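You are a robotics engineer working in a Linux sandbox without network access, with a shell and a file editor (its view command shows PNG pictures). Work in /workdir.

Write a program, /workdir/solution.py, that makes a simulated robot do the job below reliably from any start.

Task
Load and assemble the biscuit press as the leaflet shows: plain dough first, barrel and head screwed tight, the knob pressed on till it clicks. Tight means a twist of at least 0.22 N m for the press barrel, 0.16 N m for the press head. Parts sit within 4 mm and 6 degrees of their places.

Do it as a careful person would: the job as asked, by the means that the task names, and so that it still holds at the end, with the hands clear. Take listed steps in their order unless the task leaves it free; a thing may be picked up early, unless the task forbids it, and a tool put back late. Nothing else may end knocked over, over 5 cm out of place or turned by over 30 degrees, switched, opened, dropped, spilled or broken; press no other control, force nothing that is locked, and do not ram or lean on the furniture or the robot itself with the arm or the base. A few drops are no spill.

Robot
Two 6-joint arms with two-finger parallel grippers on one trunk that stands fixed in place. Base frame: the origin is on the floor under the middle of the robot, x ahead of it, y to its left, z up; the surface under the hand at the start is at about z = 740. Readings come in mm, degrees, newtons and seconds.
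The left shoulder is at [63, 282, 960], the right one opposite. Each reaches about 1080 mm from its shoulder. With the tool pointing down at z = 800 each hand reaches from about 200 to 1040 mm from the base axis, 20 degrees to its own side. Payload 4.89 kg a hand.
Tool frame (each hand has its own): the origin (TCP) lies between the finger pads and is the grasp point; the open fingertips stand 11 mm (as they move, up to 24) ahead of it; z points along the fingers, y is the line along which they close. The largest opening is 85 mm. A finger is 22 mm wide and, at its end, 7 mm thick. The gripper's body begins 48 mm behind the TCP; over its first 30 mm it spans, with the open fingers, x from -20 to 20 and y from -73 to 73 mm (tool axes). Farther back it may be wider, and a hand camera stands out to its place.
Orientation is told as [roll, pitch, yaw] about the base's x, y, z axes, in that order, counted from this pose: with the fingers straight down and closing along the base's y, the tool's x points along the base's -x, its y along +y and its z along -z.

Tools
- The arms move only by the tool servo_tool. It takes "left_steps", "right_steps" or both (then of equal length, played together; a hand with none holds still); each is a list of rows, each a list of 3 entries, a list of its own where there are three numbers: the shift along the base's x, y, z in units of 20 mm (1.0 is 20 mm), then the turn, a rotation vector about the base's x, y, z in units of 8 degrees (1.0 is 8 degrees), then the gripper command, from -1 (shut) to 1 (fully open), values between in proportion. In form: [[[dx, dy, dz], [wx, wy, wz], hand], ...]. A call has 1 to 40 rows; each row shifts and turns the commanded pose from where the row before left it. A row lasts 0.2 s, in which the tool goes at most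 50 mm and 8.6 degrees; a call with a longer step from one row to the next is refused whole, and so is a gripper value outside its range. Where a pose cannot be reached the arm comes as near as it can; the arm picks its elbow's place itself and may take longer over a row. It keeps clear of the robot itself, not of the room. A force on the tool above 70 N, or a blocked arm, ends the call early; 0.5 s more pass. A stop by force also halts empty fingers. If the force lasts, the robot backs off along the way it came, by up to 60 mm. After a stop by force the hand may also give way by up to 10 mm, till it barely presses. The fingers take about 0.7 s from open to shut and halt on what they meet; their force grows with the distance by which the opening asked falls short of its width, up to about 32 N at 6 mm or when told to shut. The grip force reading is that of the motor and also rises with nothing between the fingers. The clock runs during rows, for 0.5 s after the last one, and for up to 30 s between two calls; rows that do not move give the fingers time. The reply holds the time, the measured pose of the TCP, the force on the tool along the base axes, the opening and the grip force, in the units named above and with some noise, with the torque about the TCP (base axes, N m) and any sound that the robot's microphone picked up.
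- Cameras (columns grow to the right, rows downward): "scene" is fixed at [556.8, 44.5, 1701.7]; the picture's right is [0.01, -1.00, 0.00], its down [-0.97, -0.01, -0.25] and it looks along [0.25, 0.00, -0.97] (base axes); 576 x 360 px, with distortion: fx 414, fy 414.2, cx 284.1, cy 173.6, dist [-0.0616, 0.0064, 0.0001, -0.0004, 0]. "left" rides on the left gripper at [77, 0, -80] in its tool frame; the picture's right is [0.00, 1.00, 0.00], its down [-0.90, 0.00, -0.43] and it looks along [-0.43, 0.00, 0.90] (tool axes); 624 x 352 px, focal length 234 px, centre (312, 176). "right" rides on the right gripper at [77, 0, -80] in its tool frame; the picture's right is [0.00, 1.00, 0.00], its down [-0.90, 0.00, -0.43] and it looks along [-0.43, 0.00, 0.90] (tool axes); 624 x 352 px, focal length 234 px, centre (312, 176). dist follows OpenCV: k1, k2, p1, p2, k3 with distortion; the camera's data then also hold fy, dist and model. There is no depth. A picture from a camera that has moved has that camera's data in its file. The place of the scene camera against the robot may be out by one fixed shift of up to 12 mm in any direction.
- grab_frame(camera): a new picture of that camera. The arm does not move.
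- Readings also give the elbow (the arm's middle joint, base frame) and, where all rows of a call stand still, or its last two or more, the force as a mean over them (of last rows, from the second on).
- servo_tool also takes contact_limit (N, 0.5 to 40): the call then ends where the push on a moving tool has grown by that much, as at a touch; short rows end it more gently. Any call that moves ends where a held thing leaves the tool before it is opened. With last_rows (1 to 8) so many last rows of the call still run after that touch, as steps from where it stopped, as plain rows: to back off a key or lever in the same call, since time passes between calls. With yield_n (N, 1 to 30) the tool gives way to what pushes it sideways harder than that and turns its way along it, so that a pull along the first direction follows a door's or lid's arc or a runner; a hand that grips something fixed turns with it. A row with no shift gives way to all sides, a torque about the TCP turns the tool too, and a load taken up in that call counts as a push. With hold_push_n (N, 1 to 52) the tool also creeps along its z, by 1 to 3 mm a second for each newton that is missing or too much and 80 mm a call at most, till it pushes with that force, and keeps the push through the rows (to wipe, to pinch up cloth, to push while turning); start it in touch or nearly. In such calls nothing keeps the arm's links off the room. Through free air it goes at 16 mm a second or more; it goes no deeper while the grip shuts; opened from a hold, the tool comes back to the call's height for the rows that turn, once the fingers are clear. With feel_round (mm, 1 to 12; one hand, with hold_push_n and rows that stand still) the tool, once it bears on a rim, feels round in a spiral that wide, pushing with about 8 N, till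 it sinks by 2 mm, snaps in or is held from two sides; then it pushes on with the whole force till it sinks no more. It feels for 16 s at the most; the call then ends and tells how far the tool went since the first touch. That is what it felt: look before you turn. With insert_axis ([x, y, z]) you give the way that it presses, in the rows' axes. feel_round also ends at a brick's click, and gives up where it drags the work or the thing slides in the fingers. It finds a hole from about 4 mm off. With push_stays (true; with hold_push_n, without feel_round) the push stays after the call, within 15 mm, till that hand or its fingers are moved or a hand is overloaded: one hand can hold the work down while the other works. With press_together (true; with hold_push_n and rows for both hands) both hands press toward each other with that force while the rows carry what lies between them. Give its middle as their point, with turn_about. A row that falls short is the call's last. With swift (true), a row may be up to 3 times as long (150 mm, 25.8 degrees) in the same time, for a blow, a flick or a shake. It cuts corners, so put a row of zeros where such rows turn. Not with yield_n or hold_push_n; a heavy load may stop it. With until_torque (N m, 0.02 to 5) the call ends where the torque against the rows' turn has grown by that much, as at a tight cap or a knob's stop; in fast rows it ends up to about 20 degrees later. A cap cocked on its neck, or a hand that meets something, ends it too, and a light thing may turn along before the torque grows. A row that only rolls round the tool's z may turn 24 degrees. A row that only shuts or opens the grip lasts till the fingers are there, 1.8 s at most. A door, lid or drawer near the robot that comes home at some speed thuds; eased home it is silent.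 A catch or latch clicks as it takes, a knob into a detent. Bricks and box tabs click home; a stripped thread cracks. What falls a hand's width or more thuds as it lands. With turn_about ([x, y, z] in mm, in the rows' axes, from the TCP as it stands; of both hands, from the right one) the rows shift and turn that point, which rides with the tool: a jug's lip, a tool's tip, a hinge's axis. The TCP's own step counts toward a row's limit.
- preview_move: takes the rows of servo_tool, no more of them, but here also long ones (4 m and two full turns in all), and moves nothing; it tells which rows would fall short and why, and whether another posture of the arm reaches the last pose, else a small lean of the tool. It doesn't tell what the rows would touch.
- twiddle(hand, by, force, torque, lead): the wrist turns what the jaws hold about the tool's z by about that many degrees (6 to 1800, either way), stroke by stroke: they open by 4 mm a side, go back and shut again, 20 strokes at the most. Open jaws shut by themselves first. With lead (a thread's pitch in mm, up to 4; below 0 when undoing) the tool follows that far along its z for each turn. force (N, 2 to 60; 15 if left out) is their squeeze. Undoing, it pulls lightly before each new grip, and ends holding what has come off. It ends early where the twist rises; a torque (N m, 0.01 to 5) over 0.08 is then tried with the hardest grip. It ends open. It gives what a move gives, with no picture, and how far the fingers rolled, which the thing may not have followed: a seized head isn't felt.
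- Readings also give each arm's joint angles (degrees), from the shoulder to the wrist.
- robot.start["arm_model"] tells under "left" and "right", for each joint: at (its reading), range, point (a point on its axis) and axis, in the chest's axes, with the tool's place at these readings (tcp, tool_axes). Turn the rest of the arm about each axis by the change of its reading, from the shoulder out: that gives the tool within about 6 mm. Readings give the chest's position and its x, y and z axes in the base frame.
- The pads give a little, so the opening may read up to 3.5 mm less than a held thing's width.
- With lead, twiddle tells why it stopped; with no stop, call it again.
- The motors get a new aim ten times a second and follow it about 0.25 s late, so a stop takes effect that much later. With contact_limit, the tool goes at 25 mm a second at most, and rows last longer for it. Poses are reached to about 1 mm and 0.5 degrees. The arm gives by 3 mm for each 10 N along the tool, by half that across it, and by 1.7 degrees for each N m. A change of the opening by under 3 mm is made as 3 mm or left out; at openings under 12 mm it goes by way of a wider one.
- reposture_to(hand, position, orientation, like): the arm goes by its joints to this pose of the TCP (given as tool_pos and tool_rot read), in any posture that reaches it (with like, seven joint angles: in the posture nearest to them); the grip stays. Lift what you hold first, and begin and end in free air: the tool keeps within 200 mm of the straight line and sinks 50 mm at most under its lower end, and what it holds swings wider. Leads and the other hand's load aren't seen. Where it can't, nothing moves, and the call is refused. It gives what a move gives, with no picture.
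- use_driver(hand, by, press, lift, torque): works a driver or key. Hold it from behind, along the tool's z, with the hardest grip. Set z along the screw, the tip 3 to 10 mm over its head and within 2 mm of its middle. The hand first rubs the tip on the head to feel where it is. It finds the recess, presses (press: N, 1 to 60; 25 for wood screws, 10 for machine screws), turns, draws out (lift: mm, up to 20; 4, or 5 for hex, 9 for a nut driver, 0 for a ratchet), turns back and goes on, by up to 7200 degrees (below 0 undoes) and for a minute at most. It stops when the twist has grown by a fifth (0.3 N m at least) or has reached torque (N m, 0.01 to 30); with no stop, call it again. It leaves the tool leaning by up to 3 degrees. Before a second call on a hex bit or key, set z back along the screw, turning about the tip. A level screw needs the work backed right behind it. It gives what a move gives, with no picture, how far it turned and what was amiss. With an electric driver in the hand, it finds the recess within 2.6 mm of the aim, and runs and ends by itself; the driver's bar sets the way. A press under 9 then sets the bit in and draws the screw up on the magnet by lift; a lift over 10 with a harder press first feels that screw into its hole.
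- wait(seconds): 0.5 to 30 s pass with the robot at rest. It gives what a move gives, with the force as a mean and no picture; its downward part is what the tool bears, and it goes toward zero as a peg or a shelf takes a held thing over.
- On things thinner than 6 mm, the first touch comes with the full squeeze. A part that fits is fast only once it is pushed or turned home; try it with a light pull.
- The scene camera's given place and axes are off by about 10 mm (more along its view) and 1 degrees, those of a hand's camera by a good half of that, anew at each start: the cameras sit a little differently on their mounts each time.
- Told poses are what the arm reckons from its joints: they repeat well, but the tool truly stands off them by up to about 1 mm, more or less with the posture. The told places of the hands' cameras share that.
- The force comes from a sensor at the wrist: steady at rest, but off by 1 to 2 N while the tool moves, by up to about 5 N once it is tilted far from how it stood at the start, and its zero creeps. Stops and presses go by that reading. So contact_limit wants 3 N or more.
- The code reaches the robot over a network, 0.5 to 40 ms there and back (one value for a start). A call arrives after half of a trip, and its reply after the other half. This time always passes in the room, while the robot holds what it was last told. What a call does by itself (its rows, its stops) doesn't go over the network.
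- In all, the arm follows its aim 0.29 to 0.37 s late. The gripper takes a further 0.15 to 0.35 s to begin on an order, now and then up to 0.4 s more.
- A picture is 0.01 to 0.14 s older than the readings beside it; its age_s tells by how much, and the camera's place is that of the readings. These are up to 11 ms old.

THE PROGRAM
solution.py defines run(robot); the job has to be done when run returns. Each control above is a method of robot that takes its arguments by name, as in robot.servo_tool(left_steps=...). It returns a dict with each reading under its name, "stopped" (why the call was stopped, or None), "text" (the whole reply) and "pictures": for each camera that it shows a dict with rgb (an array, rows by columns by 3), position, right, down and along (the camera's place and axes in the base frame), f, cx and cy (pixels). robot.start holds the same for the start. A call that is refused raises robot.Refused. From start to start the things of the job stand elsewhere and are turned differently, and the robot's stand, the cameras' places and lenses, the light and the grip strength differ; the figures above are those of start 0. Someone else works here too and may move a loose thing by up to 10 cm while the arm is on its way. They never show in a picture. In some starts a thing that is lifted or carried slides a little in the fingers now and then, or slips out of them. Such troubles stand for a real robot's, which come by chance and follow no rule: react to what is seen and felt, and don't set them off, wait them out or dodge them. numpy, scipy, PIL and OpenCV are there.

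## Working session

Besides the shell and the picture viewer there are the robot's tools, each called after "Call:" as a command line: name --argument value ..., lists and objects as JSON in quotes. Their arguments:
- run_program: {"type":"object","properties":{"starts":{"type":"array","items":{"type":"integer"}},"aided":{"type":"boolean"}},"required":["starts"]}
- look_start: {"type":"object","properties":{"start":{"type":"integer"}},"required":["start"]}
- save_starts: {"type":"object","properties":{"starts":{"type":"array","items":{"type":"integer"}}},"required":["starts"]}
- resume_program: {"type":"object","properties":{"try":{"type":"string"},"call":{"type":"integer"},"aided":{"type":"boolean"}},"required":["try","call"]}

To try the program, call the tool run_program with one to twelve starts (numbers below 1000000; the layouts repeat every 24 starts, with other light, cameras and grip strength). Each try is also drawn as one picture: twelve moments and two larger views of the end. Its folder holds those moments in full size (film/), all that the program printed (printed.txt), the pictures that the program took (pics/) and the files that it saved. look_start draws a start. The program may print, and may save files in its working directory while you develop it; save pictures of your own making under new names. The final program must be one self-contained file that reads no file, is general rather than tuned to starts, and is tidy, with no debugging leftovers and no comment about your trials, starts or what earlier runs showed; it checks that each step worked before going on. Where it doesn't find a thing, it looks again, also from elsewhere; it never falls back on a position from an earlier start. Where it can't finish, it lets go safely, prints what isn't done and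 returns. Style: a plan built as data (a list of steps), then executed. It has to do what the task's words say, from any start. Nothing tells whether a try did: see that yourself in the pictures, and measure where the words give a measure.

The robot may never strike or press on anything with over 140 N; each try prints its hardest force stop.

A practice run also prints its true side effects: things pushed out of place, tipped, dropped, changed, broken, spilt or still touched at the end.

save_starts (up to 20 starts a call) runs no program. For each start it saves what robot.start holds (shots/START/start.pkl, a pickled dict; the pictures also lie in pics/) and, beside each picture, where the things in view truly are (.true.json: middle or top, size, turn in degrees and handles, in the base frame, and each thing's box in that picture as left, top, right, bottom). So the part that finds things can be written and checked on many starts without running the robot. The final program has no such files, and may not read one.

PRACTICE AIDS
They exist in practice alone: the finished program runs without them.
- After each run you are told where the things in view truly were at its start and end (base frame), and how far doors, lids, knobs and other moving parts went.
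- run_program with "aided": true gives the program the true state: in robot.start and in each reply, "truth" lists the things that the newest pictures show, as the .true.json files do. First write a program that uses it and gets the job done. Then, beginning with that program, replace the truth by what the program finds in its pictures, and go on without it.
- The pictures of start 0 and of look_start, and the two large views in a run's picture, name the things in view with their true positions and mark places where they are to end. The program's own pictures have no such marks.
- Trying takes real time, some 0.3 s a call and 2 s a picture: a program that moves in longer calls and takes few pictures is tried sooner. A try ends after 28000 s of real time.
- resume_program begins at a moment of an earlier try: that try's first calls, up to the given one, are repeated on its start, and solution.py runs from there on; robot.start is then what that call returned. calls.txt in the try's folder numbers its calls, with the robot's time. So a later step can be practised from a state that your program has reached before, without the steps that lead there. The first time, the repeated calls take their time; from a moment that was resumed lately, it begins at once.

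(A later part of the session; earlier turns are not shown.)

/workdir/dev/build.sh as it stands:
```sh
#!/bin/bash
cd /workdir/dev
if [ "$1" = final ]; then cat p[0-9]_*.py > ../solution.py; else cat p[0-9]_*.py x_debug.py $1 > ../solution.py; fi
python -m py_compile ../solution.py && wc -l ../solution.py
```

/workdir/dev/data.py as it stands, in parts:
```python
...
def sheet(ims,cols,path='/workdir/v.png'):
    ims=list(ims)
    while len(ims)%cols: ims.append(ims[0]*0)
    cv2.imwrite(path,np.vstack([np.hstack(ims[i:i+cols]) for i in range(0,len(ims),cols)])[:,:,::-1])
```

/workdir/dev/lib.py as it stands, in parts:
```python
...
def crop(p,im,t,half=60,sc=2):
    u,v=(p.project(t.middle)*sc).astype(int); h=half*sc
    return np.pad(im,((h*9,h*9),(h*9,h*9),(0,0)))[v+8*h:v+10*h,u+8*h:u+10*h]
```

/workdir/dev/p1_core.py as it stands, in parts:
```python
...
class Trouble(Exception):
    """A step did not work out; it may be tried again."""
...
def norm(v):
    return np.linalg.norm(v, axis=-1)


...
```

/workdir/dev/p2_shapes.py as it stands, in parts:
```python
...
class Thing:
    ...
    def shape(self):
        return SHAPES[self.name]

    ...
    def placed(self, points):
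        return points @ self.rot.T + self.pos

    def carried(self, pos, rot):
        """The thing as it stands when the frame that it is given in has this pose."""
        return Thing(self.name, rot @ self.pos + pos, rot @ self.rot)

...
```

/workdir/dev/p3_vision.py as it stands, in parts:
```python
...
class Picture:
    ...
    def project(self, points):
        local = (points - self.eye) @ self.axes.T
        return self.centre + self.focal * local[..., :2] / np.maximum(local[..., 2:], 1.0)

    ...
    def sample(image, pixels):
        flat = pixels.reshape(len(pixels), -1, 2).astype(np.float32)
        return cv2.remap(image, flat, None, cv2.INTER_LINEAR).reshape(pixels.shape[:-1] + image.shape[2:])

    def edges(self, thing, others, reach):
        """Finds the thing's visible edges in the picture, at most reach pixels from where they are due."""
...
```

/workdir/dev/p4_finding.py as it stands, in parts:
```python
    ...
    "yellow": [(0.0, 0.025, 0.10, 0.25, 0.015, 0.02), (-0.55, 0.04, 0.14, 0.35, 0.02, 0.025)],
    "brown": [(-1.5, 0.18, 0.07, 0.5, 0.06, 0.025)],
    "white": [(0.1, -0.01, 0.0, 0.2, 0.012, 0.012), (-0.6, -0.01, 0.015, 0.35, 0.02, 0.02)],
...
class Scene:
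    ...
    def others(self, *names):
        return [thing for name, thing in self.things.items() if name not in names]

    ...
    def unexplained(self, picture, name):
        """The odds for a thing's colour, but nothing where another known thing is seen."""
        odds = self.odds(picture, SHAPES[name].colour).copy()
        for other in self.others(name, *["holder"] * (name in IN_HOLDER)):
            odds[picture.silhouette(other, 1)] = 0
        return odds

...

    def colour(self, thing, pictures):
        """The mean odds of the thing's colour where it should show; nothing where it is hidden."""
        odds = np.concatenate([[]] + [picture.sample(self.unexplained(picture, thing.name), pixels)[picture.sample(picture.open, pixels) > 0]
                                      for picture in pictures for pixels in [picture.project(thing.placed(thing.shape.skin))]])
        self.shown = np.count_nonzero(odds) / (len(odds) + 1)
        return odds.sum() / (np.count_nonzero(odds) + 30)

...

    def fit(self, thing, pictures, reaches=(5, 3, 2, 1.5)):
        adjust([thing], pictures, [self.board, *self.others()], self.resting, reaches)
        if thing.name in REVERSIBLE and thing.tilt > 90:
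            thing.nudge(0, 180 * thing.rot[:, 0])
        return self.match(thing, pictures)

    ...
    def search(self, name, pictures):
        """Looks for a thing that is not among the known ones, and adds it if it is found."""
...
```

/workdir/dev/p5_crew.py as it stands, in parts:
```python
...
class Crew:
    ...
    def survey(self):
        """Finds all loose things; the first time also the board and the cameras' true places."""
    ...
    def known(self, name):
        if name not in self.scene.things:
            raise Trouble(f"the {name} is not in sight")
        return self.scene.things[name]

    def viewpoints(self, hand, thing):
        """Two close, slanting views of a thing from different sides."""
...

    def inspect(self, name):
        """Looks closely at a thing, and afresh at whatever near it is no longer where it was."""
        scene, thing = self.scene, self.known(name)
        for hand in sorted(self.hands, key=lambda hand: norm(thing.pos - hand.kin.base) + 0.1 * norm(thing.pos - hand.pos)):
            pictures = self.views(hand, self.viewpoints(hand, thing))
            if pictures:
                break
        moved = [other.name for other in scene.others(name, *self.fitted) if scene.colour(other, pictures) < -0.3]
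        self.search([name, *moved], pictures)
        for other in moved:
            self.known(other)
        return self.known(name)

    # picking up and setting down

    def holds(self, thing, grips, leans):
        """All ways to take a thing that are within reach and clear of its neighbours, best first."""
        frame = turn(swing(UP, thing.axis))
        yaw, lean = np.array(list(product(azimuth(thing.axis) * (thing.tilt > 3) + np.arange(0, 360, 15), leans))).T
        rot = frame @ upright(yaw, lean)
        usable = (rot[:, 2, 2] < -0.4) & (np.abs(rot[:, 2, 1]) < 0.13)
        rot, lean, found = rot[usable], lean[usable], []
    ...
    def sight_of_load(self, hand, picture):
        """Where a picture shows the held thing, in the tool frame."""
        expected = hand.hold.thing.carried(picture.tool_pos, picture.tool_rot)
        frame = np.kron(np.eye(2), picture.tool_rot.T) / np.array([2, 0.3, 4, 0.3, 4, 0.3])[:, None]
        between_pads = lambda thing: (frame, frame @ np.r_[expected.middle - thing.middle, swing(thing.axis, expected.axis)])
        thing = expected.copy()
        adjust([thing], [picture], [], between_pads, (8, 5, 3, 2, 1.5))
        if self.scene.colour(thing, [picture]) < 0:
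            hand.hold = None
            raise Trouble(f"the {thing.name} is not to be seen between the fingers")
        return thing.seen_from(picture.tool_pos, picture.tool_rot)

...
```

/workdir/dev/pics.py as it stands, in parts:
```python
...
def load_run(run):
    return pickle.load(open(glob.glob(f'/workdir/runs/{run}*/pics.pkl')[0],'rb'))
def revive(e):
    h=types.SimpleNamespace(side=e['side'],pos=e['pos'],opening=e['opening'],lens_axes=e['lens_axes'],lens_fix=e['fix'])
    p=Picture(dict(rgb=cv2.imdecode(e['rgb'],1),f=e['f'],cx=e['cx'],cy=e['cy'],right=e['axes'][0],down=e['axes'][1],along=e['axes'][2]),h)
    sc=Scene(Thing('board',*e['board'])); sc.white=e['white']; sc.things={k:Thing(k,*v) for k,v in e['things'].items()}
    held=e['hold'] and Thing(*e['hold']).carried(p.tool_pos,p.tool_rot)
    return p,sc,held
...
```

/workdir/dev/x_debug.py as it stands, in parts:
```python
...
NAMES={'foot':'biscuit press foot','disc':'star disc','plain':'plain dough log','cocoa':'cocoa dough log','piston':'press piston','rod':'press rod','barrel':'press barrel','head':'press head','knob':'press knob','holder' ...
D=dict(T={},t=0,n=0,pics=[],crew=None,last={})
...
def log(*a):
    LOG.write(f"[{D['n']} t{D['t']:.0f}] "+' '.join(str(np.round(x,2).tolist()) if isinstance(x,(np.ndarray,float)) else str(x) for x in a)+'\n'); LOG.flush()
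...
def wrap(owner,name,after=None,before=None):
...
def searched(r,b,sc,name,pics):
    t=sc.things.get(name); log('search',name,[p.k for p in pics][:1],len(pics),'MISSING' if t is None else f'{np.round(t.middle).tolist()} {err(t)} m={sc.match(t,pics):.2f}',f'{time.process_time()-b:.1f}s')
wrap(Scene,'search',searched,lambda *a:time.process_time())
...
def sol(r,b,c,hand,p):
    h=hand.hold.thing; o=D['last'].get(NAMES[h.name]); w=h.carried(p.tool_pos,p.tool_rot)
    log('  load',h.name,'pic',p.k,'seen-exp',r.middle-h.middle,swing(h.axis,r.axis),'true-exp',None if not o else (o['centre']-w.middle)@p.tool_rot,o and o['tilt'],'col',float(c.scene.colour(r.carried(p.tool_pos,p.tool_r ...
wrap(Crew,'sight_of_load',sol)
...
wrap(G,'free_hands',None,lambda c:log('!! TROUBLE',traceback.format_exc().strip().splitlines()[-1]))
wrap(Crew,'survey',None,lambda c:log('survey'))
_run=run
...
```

View /workdir/v.png

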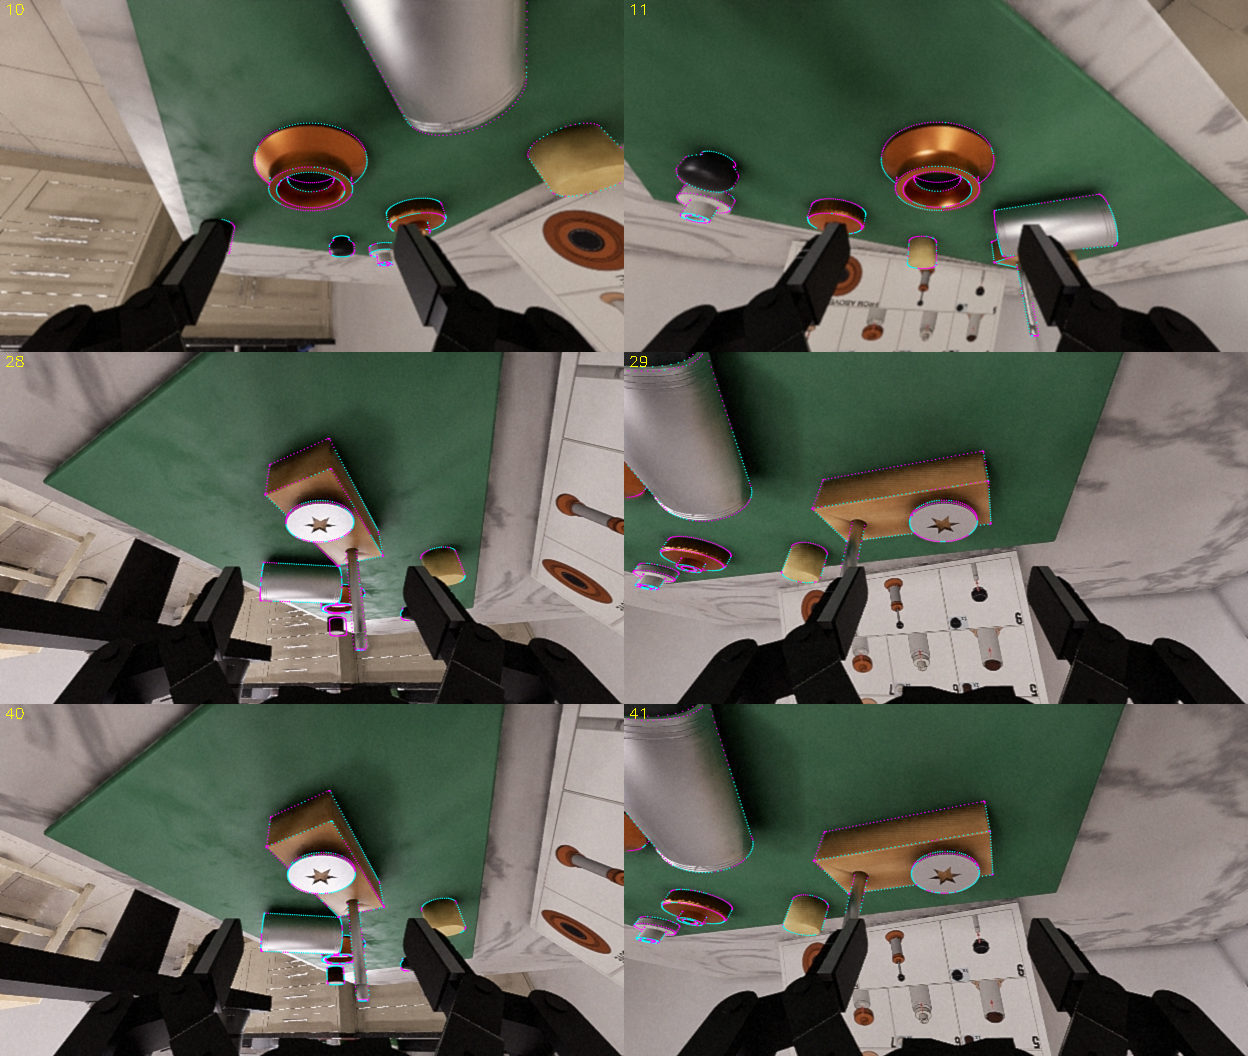

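```bash
cd /workdir/dev; python - <<'E'
s=open('p5_crew.py').read()
old=s[s.index('    def inspect('):s.index('    # picking up and setting down')]
s=s.replace(old,'''    def close_views(self, thing):
        for hand in sorted(self.hands, key=lambda hand: norm(thing.pos - hand.kin.base) + 0.1 * norm(thing.pos - hand.pos)):
            poses = self.viewpoints(hand, thing)
            if poses:
                return self.views(hand, poses)
        raise Trouble(f"no camera gets near the {thing.name}")

    def inspect(self, name):
        """Looks closely at a thing, and at the whole table again if it or a neighbour has been moved."""
        scene, pictures = self.scene, self.close_views(self.known(name))
        self.search([name], pictures)
        if name not in scene.things or any(scene.gone(other, pictures) for other in scene.others(name, *self.fitted)):
            self.survey()
            self.search([name], self.close_views(self.known(name)))
        return self.known(name)

''')
open('p5_crew.py','w').write(s)
s=open('p4_finding.py').read()
old=s[s.index('    def colour('):s.index('    def fit(')]
s=s.replace(old,'''    def odds_on(self, thing, pictures):
        """The odds of the thing's colour at the points of it that are in view; zero where another covers it."""
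        views = [(picture, picture.project(thing.placed(thing.shape.skin))) for picture in pictures]
        return np.concatenate([[]] + [picture.sample(self.unexplained(picture, thing.name), pixels)[picture.sample(picture.open, pixels) > 0]
                                      for picture, pixels in views])

    def gone(self, thing, pictures):
        """Whether the pictures clearly show something else where the thing should be."""
        odds = self.odds_on(thing, [picture for picture in pictures if norm(picture.eye - thing.middle) < 300])
        return np.count_nonzero(odds) > 70 and np.count_nonzero(odds > 0) < 0.12 * np.count_nonzero(odds)

    def match(self, thing, pictures):
        """How well the pictures bear out a pose, by edges and by colour: about 1 at best."""
        found = [edges for picture in pictures for edges in [picture.edges(thing, [self.board, *self.others()], 2)] if edges]
        outline = sum(edges.support for edges in found) / (sum(edges.length.sum() for edges in found) + 20)
        odds = self.odds_on(thing, pictures)
        shown = np.count_nonzero(odds)
        return outline * (1 + 0.35 * odds.sum() / (shown + 20)) * min(1, 3 * shown / (len(odds) + 1))

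''')
s=s.replace('''"brown": [(-1.5, 0.18, 0.07, 0.5, 0.06, 0.025)],''','''"brown": [(-1.4, 0.18, 0.07, 0.45, 0.06, 0.025), (-2.3, 0.10, 0.04, 0.3, 0.05, 0.025)],''')
open('p4_finding.py','w').write(s)
s=open('p5_crew.py').read()
s=s.replace("        if self.scene.colour(thing, [picture]) < 0:\n            hand.hold = None","        if self.scene.gone(thing, [picture]):\n            hand.hold = None")
open('p5_crew.py','w').write(s)
s=open('x_debug.py').read()
s=s.replace("float(c.scene.colour(r.carried(p.tool_pos,p.tool_rot),[p]))","[(int((o>0).sum()),int((o!=0).sum())) for o in [c.scene.odds_on(r.carried(p.tool_pos,p.tool_rot),[p])]]")
s=s.replace("wrap(Crew,'survey'","wrap(Scene,'gone',lambda r,b,sc,t,ps:r and log('gone?',t.name,[p.k for p in ps]))\nwrap(Crew,'survey'")
s=s.replace("    t=sc.things.get(name); log('search'","    t=sc.things.get(name); o=D['T'].get(NAMES[name])\n    if len(pics)>4 and t and o and norm((t.middle-o['centre'])[:2])<2.5 and abs(t.tilt-o['tilt'])<5: return\n    log('search'")
open('x_debug.py','w').write(s)
E
./build.sh
```

```text
1703 ../solution.py
```

Call:
run_program --starts '[0]' --aided true

```text
start 0: the program ran to its end; ended at 1000 s after 687 calls; force stops 0; side effects: none; picture: runs/025_start0/film.png
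truly, at the start (base frame, mm): biscuit press foot middle [757.0, 8.0, 765.0], turned 174.0 degrees; star disc middle [859.0, 270.0, 793.0], turned -92.0 degrees; plain dough log middle [930.0, 83.0, 769.0], turned -39.0 degrees; cocoa dough log middle [675.0, -147.0, 769.0], turned -2.0 degrees; press piston middle [922.0, -167.0, 765.0], turned -106.0 degrees; press rod middle [857.0, 200.0, 813.0], turned -92.0 degrees; press barrel middle [761.0, 142.0, 776.0], turned 52.0 degrees; press head middle [892.0, -44.0, 765.0], turned -43.0 degrees; press knob middle [846.0, -151.0, 764.0], turned -56.0 degrees; beech holder middle [858.0, 240.0, 772.0], turned -92.0 degrees; green prep board middle [813.0, 81.0, 746.0], turned -92.0 degrees
truly, at the end (base frame, mm): biscuit press foot middle [762.0, 12.0, 765.0], turned -180.0 degrees; star disc middle [723.0, 165.0, 753.0], turned 38.0 degrees; plain dough log middle [931.0, 84.0, 769.0], turned -39.0 degrees; cocoa dough log middle [675.0, -147.0, 769.0], turned -2.0 degrees; press piston middle [922.0, -167.0, 765.0], turned -106.0 degrees; press rod middle [857.0, 200.0, 813.0], turned -92.0 degrees; press barrel middle [900.0, 49.0, 776.0], turned 29.0 degrees; press head middle [894.0, -45.0, 765.0], turned -45.0 degrees; press knob middle [846.0, -151.0, 764.0], turned -56.0 degrees; door middle [200.0, 722.0, 999.0], turned to 0.0 degrees (shut 0.0, open 100.0)
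truly, parts that move: door turns from 0 (shut) to 100 (open) degrees: 0 at the start, 0 to 0 on the way, 0 at the end
done: stand the foot within reach
done: lay the disc in the foot
screw the barrel on: the barrel has not run down its thread
screw the barrel on: the barrel has not run down its thread
screw the barrel on: the barrel has not run down its thread
screw the barrel on: the barrel has not run down its thread
screw the barrel on: the barrel has not run down its thread
while drawing back: the barrel is not between the fingers
NOT DONE: screw the barrel on
NOT DONE: tighten the barrel
NOT DONE: load the plain dough
NOT DONE: load the cocoa dough
NOT DONE: put the piston in
NOT DONE: screw the head on
NOT DONE: tighten the head
NOT DONE: put the rod in
NOT DONE: press the knob on
```

```bash
cd /workdir; sed -n '1,62p' runs/025_start0/log.txt | cut -c1-230
```

```text
[0 t0] survey
[49 t78] search foot [10] 2 [758.0, 9.0, 766.0] err [0.9, 1.0, 0.5] tilt 0.0/0 m=0.80 0.5s
[115 t149] == end stand the foot within reach True cpu 13s [-6.05, 1.65, -7.19, -0.44, -0.03, 0.08] [0.26, 0.09, -1.11, 0.42, 0.19, -0.34]
[123 t167] search disc [28] 2 [860.0, 269.0, 793.0] err [0.8, -0.7, 0.0] tilt 0.0/0 m=1.07 0.3s
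[123 t167] pick disc left [859.83, 269.27, 811.24] yaw 30 slant 0 lean 0.0 open 65.2 cost 1.67
[130 t177]     l 9 [-0.15, -0.11, -35.26] {'contact_limit': 5} [859.8, 269.2, 811.8] F [-1.2, -0.5, 0.2] T 0.01 w 65.1 0.0  []
[138 t184]   truth moved press barrel [761.0, 142.0, 776.0] [774.0, 160.0, 777.0] 90
[138 t184]   load disc pic 31 seen-exp [-0.46, 0.05, 0.46] [-0.09, -0.31, 0.0] true-exp [0.33, 0.27, -1.0] 1 col [(84, 115)]
[139 t186] picked w 48.1 in hand [0.67, 0.01, 19.69] [-0.0, -0.01, -1.0]
[144 t193]   load disc pic 32 seen-exp [-0.31, 0.11, 0.26] [-0.09, -0.21, 0.0] true-exp [0.09, 0.89, -0.9] 1 col [(34, 34)]
[144 t193]   press pic 32 l [757.06, 7.71] shift [-0.18, -0.09] err [0.1, -0.3, 0.5] tilt 0.0/0
[154 t203]     l 5 [0.0, 0.0, -8.68] {'contact_limit': 3} [757.1, 8.1, 800.8] F [-0.7, -1.0, 1.2] T 0.02 w 48.1 31.6 in row 5 (left hand): the force on the tool changed by as much as w []
[156 t206]     l 2 [0.0, 0.0, -2.48] {'contact_limit': 3} [757.2, 8.1, 800.8] F [-0.7, -0.7, 0.9] T 0.01 w 48.1 31.5 in row 2 (left hand): the force on the tool changed by as much as w []
[163 t218]     l 18 [0.0, 0.0, -34.37] {'contact_limit': 3} [756.6, 7.1, 794.9] F [-0.8, -0.2, 1.4] T 0.01 w 0.0 22.1 in row 18 (left hand): the force on the tool changed by as much as  []
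[165 t220]     l 3 [0.0, 0.0, -4.77] {'contact_limit': 3} [756.6, 7.1, 794.9] F [-0.6, -0.4, 1.3] T 0.0 w 0.0 22.2 in row 3 (left hand): the force on the tool changed by as much as w []
[167 t222] touch disc 0.61
[167 t222] == end lay the disc in the foot True cpu 1s
[172 t230]   truth moved star disc [757.0, 8.0, 811.0] [757.0, 8.0, 769.0] 0
[175 t236] search barrel [33] 2 [773.0, 157.0, 776.0] err [-0.8, -2.6, -0.7] tilt 90.0/90 m=0.53 0.5s
[175 t236] pick barrel left [738.84, 180.02, 781.52] yaw -33 slant 45 lean -45.0 open 64.8 cost 48.04
[181 t245]     l 10 [-0.7, 0.6, -37.07] {'contact_limit': 5} [739.8, 181.6, 780.8] F [-1.7, 0.5, -0.8] T 0.06 w 64.8 0.1  []
[193 t256]   load barrel pic 36 seen-exp [-1.43, -0.07, 1.65] [0.21, 0.03, 0.21] true-exp [-0.15, 0.03, 0.69] 90 col [(99, 104)]
[194 t258] picked w 48.5 in hand [-60.73, -0.06, 68.76] [0.7, 0.0, -0.71]
[198 t264]   load barrel pic 37 seen-exp [-1.38, 0.06, 3.15] [-0.08, 2.69, -0.08] true-exp [-1.24, -0.34, 2.47] 177 col [(71, 111)]
[201 t268]     l 7 [0.0, 0.0, -13.17] {'contact_limit': 3} [724.6, 161.2, 846.8] F [-1.2, -0.5, 1.9] T -0.07 w 48.1 31.3 in row 6 (left hand): the force on the tool changed by as much as w []
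[203 t271]     l 4 [0.0, 0.0, -6.97] {'contact_limit': 3} [724.6, 161.1, 846.8] F [-1.3, 0.0, 2.2] T -0.05 w 48.1 31.7 in row 3 (left hand): the force on the tool changed by as much as w []
[206 t275] set down barrel [721.6, 164.32, 753.93] 0.19
[210 t281]   truth moved press barrel [721.0, 166.0, 839.0] [721.0, 163.0, 802.0] 180
[214 t287] search barrel [38] 2 [721.0, 163.0, 802.0] err [0.2, -0.2, -0.0] tilt 0.0/180 m=0.89 0.5s
[214 t287] pick barrel left [721.21, 162.82, 845.3] yaw 0 slant 0 lean 0.0 open 64.8 cost 1.34
[220 t296]     l 10 [0.16, -0.09, -36.61] {'contact_limit': 5} [720.6, 163.2, 844.3] F [-0.3, -0.5, -0.3] T 0.02 w 65.1 0.0  []
[224 t300]   load barrel pic 41 seen-exp [-1.0, -0.08, 1.21] [-0.06, 0.47, -0.0] true-exp [-0.34, 0.2, -0.02] 180 col [(100, 108)]
[225 t302] picked w 48.1 in hand [0.04, 0.34, 93.41] [0.0, -0.01, -1.0]
[229 t305]   load barrel pic 42 seen-exp [-0.76, -0.0, 1.2] [-0.06, 0.72, -0.0] true-exp [-0.22, 0.86, -0.32] 180 col [(73, 76)]
[229 t305]   press pic 42 l [757.26, 7.81] shift [0.21, 0.1] err [0.3, -0.2, 0.5] tilt 0.0/0
[234 t313]     l 10 [0.0, 0.0, -20.0] {'contact_limit': 4} [756.2, 8.5, 864.1] F [-1.2, 0.0, 1.4] T 0.02 w 48.1 31.5 in row 9 (left hand): the force on the tool changed by as much as w []
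[236 t316]     l 4 [0.0, 0.0, -7.0] {'contact_limit': 4} [756.2, 8.5, 864.1] F [-1.3, 0.1, 1.0] T 0.02 w 48.1 32.1 in row 4 (left hand): the force on the tool changed by as much as w []
[238 t318]     l 4 [0.0, 0.0, 0.0] {'hold_push_n': 12.0} [756.0, 8.3, 864.0] F [-4.2, 1.1, 11.8] T 0.04 w 48.1 31.7  []
[239 t320]     l 32 [0.0, 0.0, 0.0] {'hold_push_n': 12.0, 'until_torque': 0.1} [756.6, 8.4, 863.8] F [-1.2, -0.8, 2.1] T 0.01 w 48.1 31.6 in row 3 (left hand): the torque grew by the amount asked; the comm []
[245 t336] !! TROUBLE <run_path>.Trouble: the barrel has not run down its thread
[252 t347]   load barrel pic 43 seen-exp [-0.64, -0.16, 0.95] [-0.06, 0.76, -0.01] true-exp [0.1, 0.62, -0.02] 179 col [(96, 103)]
[255 t351]     l 7 [0.0, 0.0, -13.63] {'contact_limit': 3} [721.0, 164.6, 845.5] F [-1.2, -0.4, 1.4] T 0.02 w 48.1 32.1 in row 7 (left hand): the force on the tool changed by as much as w []
[257 t353]     l 3 [0.0, 0.0, -5.13] {'contact_limit': 3} [721.0, 164.6, 845.5] F [-1.0, -0.6, 1.2] T 0.02 w 48.1 31.8 in row 3 (left hand): the force on the tool changed by as much as w []
[260 t357] set down barrel [720.8, 164.13, 752.09] 0.14
[261 t359] survey
[267 t364]   truth moved press barrel [722.0, 165.0, 842.0] [721.0, 165.0, 802.0] 180
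[303 t416] search barrel [44] 10 [721.0, 164.0, 802.0] err [0.2, -0.7, -0.0] tilt 0.0/180 m=0.89 2.4s
[312 t442] search barrel [54] 2 [720.0, 164.0, 802.0] err [-1.3, -0.9, 0.0] tilt 0.0/180 m=0.66 0.5s
[312 t442] pick barrel left [719.67, 164.14, 845.31] yaw 0 slant 0 lean 0.0 open 64.8 cost 1.29
[318 t450]     l 9 [-0.48, -0.79, -35.5] {'contact_limit': 5} [720.3, 163.3, 845.7] F [-0.7, -0.6, 0.6] T 0.02 w 65.1 0.0  []
[325 t456]   load barrel pic 57 seen-exp [-0.89, -0.24, 1.33] [-0.08, 0.49, -0.0] true-exp [-0.44, -0.01, -0.01] 180 col [(100, 109)]
[326 t458] picked w 48.1 in hand [-0.02, 0.08, 93.31] [-0.0, -0.0, -1.0]
[330 t462]   load barrel pic 58 seen-exp [-0.71, -0.13, 1.46] [0.05, 0.88, -0.0] true-exp [-0.45, 0.8, -0.21] 180 col [(73, 77)]
[330 t462]   press pic 58 l [757.75, 8.52] shift [-0.47, -0.58] err [0.8, -0.5, 0.5] tilt 0.0/0
[336 t471]     l 10 [0.0, 0.0, -20.0] {'contact_limit': 4} [757.4, 9.3, 863.9] F [-0.5, 0.2, 0.8] T 0.02 w 48.1 31.7 in row 9 (left hand): the force on the tool changed by as much as w []
[338 t474]     l 4 [0.0, 0.0, -7.9] {'contact_limit': 4} [757.4, 9.3, 863.9] F [-0.7, 0.0, 1.3] T 0.02 w 48.1 31.1 in row 3 (left hand): the force on the tool changed by as much as w []
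[340 t476]     l 4 [0.0, 0.0, 0.0] {'hold_push_n': 12.0} [757.3, 9.4, 863.9] F [-3.3, 1.8, 11.7] T 0.02 w 48.1 31.8  []
[341 t477]     l 32 [0.0, 0.0, 0.0] {'hold_push_n': 12.0, 'until_torque': 0.1} [757.7, 9.0, 863.8] F [-0.4, -0.7, 1.4] T 0.01 w 48.1 31.8 in row 3 (left hand): the torque grew by the amount asked; the comm []
[347 t494] !! TROUBLE <run_path>.Trouble: the barrel has not run down its thread
[354 t504]   truth moved star disc [758.0, 9.0, 769.0] [722.0, 164.0, 753.0] 0
[354 t504]   load barrel pic 59 seen-exp [-2.37, -0.15, 1.59] [-0.25, -0.76, 0.0] true-exp [-0.44, 0.66, -0.51] 180 col [(98, 104)]
[357 t508]     l 7 [0.0, 0.0, -12.66] {'contact_limit': 3} [721.2, 164.9, 847.9] F [-0.4, -0.8, 0.9] T 0.01 w 48.8 31.0 in row 6 (left hand): the force on the tool changed by as much as w []
```

```bash
cd /workdir/dev; cat > t_bar.py <<'E'
from pics import *
P=load_run('025_'); ims=[]
for k in (33,34,35,38,39,54):
    p,sc,held=revive(P[k]); t=sc.things['barrel']
    im=cv2.resize(p.rgb,None,fx=2,fy=2,interpolation=cv2.INTER_CUBIC); ims.append(crop(p,im,t,105,2)); print(k,P[k]['truth']['press barrel'])
sheet(ims,3)
E
python t_bar.py; ls ../runs/003*/pics ../runs/00[4-6]*/pics | head -40
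```

```text
33 {'name': 'press barrel', 'centre': [774.0, 160.0, 777.0], 'size': [49.0, 49.0, 100.0], 'yaw': 52.0, 'tilt': 90, 'foot_top_z': [742.0, 811.0]}
34 {'name': 'press barrel', 'centre': [774.0, 160.0, 777.0], 'size': [49.0, 49.0, 100.0], 'yaw': 52.0, 'tilt': 90, 'foot_top_z': [742.0, 811.0]}
35 {'name': 'press barrel', 'centre': [774.0, 160.0, 777.0], 'size': [49.0, 49.0, 100.0], 'yaw': 52.0, 'tilt': 90, 'foot_top_z': [742.0, 811.0]}
38 {'name': 'press barrel', 'centre': [721.0, 163.0, 802.0], 'size': [49.0, 49.0, 100.0], 'yaw': 11.0, 'tilt': 180, 'foot_top_z': [752.0, 852.0]}
39 {'name': 'press barrel', 'centre': [721.0, 163.0, 802.0], 'size': [49.0, 49.0, 100.0], 'yaw': 11.0, 'tilt': 180, 'foot_top_z': [752.0, 852.0]}
54 {'name': 'press barrel', 'centre': [721.0, 165.0, 802.0], 'size': [49.0, 49.0, 100.0], 'yaw': -34.0, 'tilt': 180, 'foot_top_z': [752.0, 852.0]}ls: cannot access '../runs/003*/pics': No such file or directory
ls: cannot access '../runs/00[4-6]*/pics': No such file or directory
```

View /workdir/v.png

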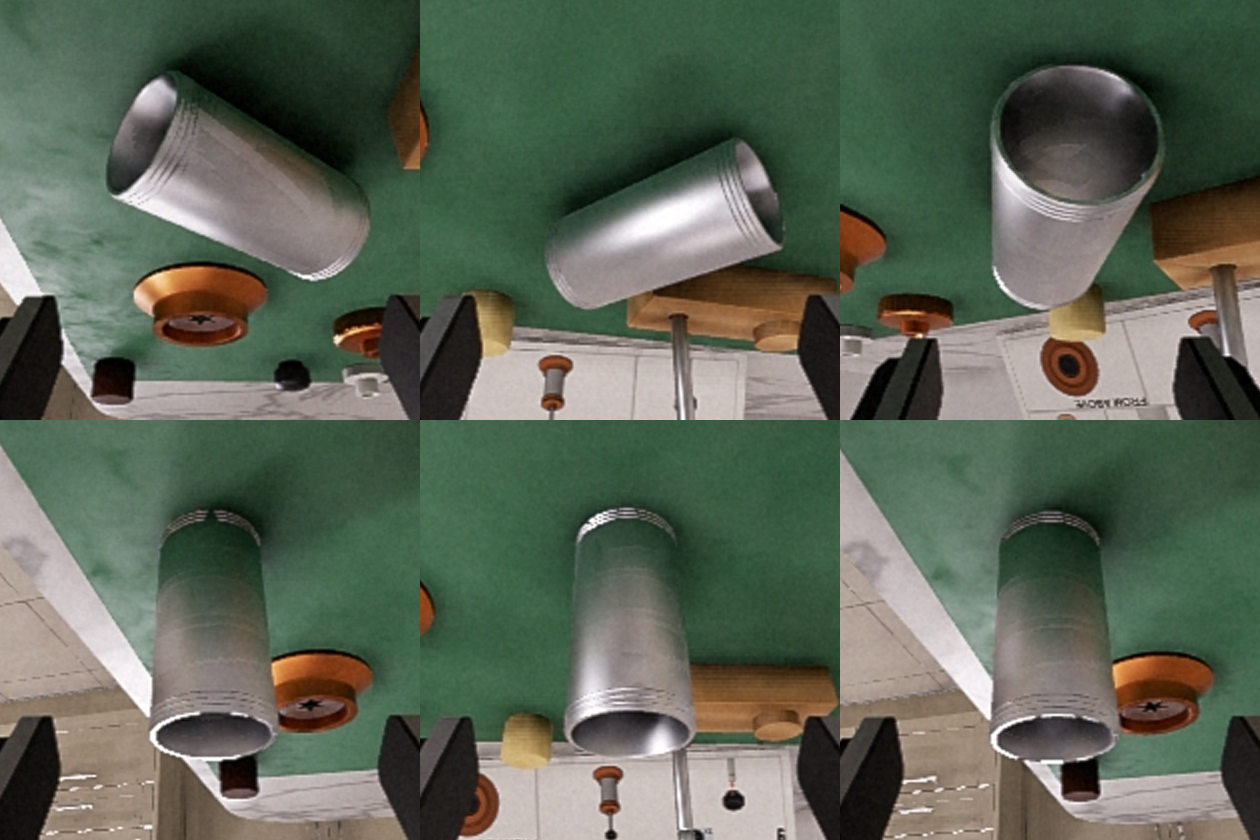

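```bash
cd /workdir; ls; ls dev; wc -l dev/p*.py; cat dev/build.sh
```

```text
__pycache__
dev
m0.png
m1.png
pics
runs
shots
solution.py
start0
v.png
base.py
build.sh
cal.pkl
col.pkl
data.py
lib.py
mont.py
p1_core.py
p2_shapes.py
p3_vision.py
p4_finding.py
p5_crew.py
p6_steps.py
pics.py
t_bar.py
t_bsz.py
t_cal.py
t_cal2.py
t_col.py
t_col2.py
t_det.py
t_gmm.py
t_hough.py
t_ik.py
t_knob.py
t_knob2.py
t_odds.py
t_ov.py
t_rect.py
t_res.py
t_show.py
x_data.py
x_debug.py
x_profiles.py
  302 dev/p1_core.py
  152 dev/p2_shapes.py
  155 dev/p3_vision.py
  233 dev/p4_finding.py
  388 dev/p5_crew.py
  402 dev/p6_steps.py
   21 dev/pics.py
 1653 total
#!/bin/bash
cd /workdir/dev
if [ "$1" = final ]; then cat p[0-9]_*.py > ../solution.py; else cat p[0-9]_*.py x_debug.py $1 > ../solution.py; fi
python -m py_compile ../solution.py && wc -l ../solution.py
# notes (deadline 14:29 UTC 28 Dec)
Leaflet: 1 foot,2 disc,3 barrel(screw),4 plain,5 cocoa,6 piston(boss up),7 head(screw),8 rod,9 knob.
dev/base.py = exploration lib (cat it + run() into solution.py); dev/mont.py montage -> v.png. shots/0..23 saved starts.
board top z=752, table 740. fingertip offset tip(w) in base.py verified. foot loose (2.5N), may be moved freely (no side effect).
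foot: 92 dia,27 high, collar dia 64 z+16..27, seat z+16. disc on pedestal (z792-794), grip edges w=45, release w/ tips on rim -> drops in.
barrel 49x100 symmetric; thread starts with bottom at 778, seats at 770, pitch 2.5 (~3.05 turns). running torque .03; foot slips at T=0.0113*(push+3).
pads slip at ~26N axial (grip reading 44). twiddle slow (11 s/120deg). hold_push leaves commanded pose deeper.
layout oddities: knob on side/upside down off board (4,9,12,20,22), piston tilted on edge(16,19), cocoa lying/tilted(16,20); barrel lying in 10 of 24.
rim-pressing tighten FAILS. Two-hand works (run 012): L holds barrel from top yaw -80, lifts 50; R = rv([75,0,0])@down(-90), grips collar (contact 13 ahead of TCP at collar top-2); torque up to .9 no strip; 2deg=.25Nm.
rows that ONLY roll may be 24deg. 
```

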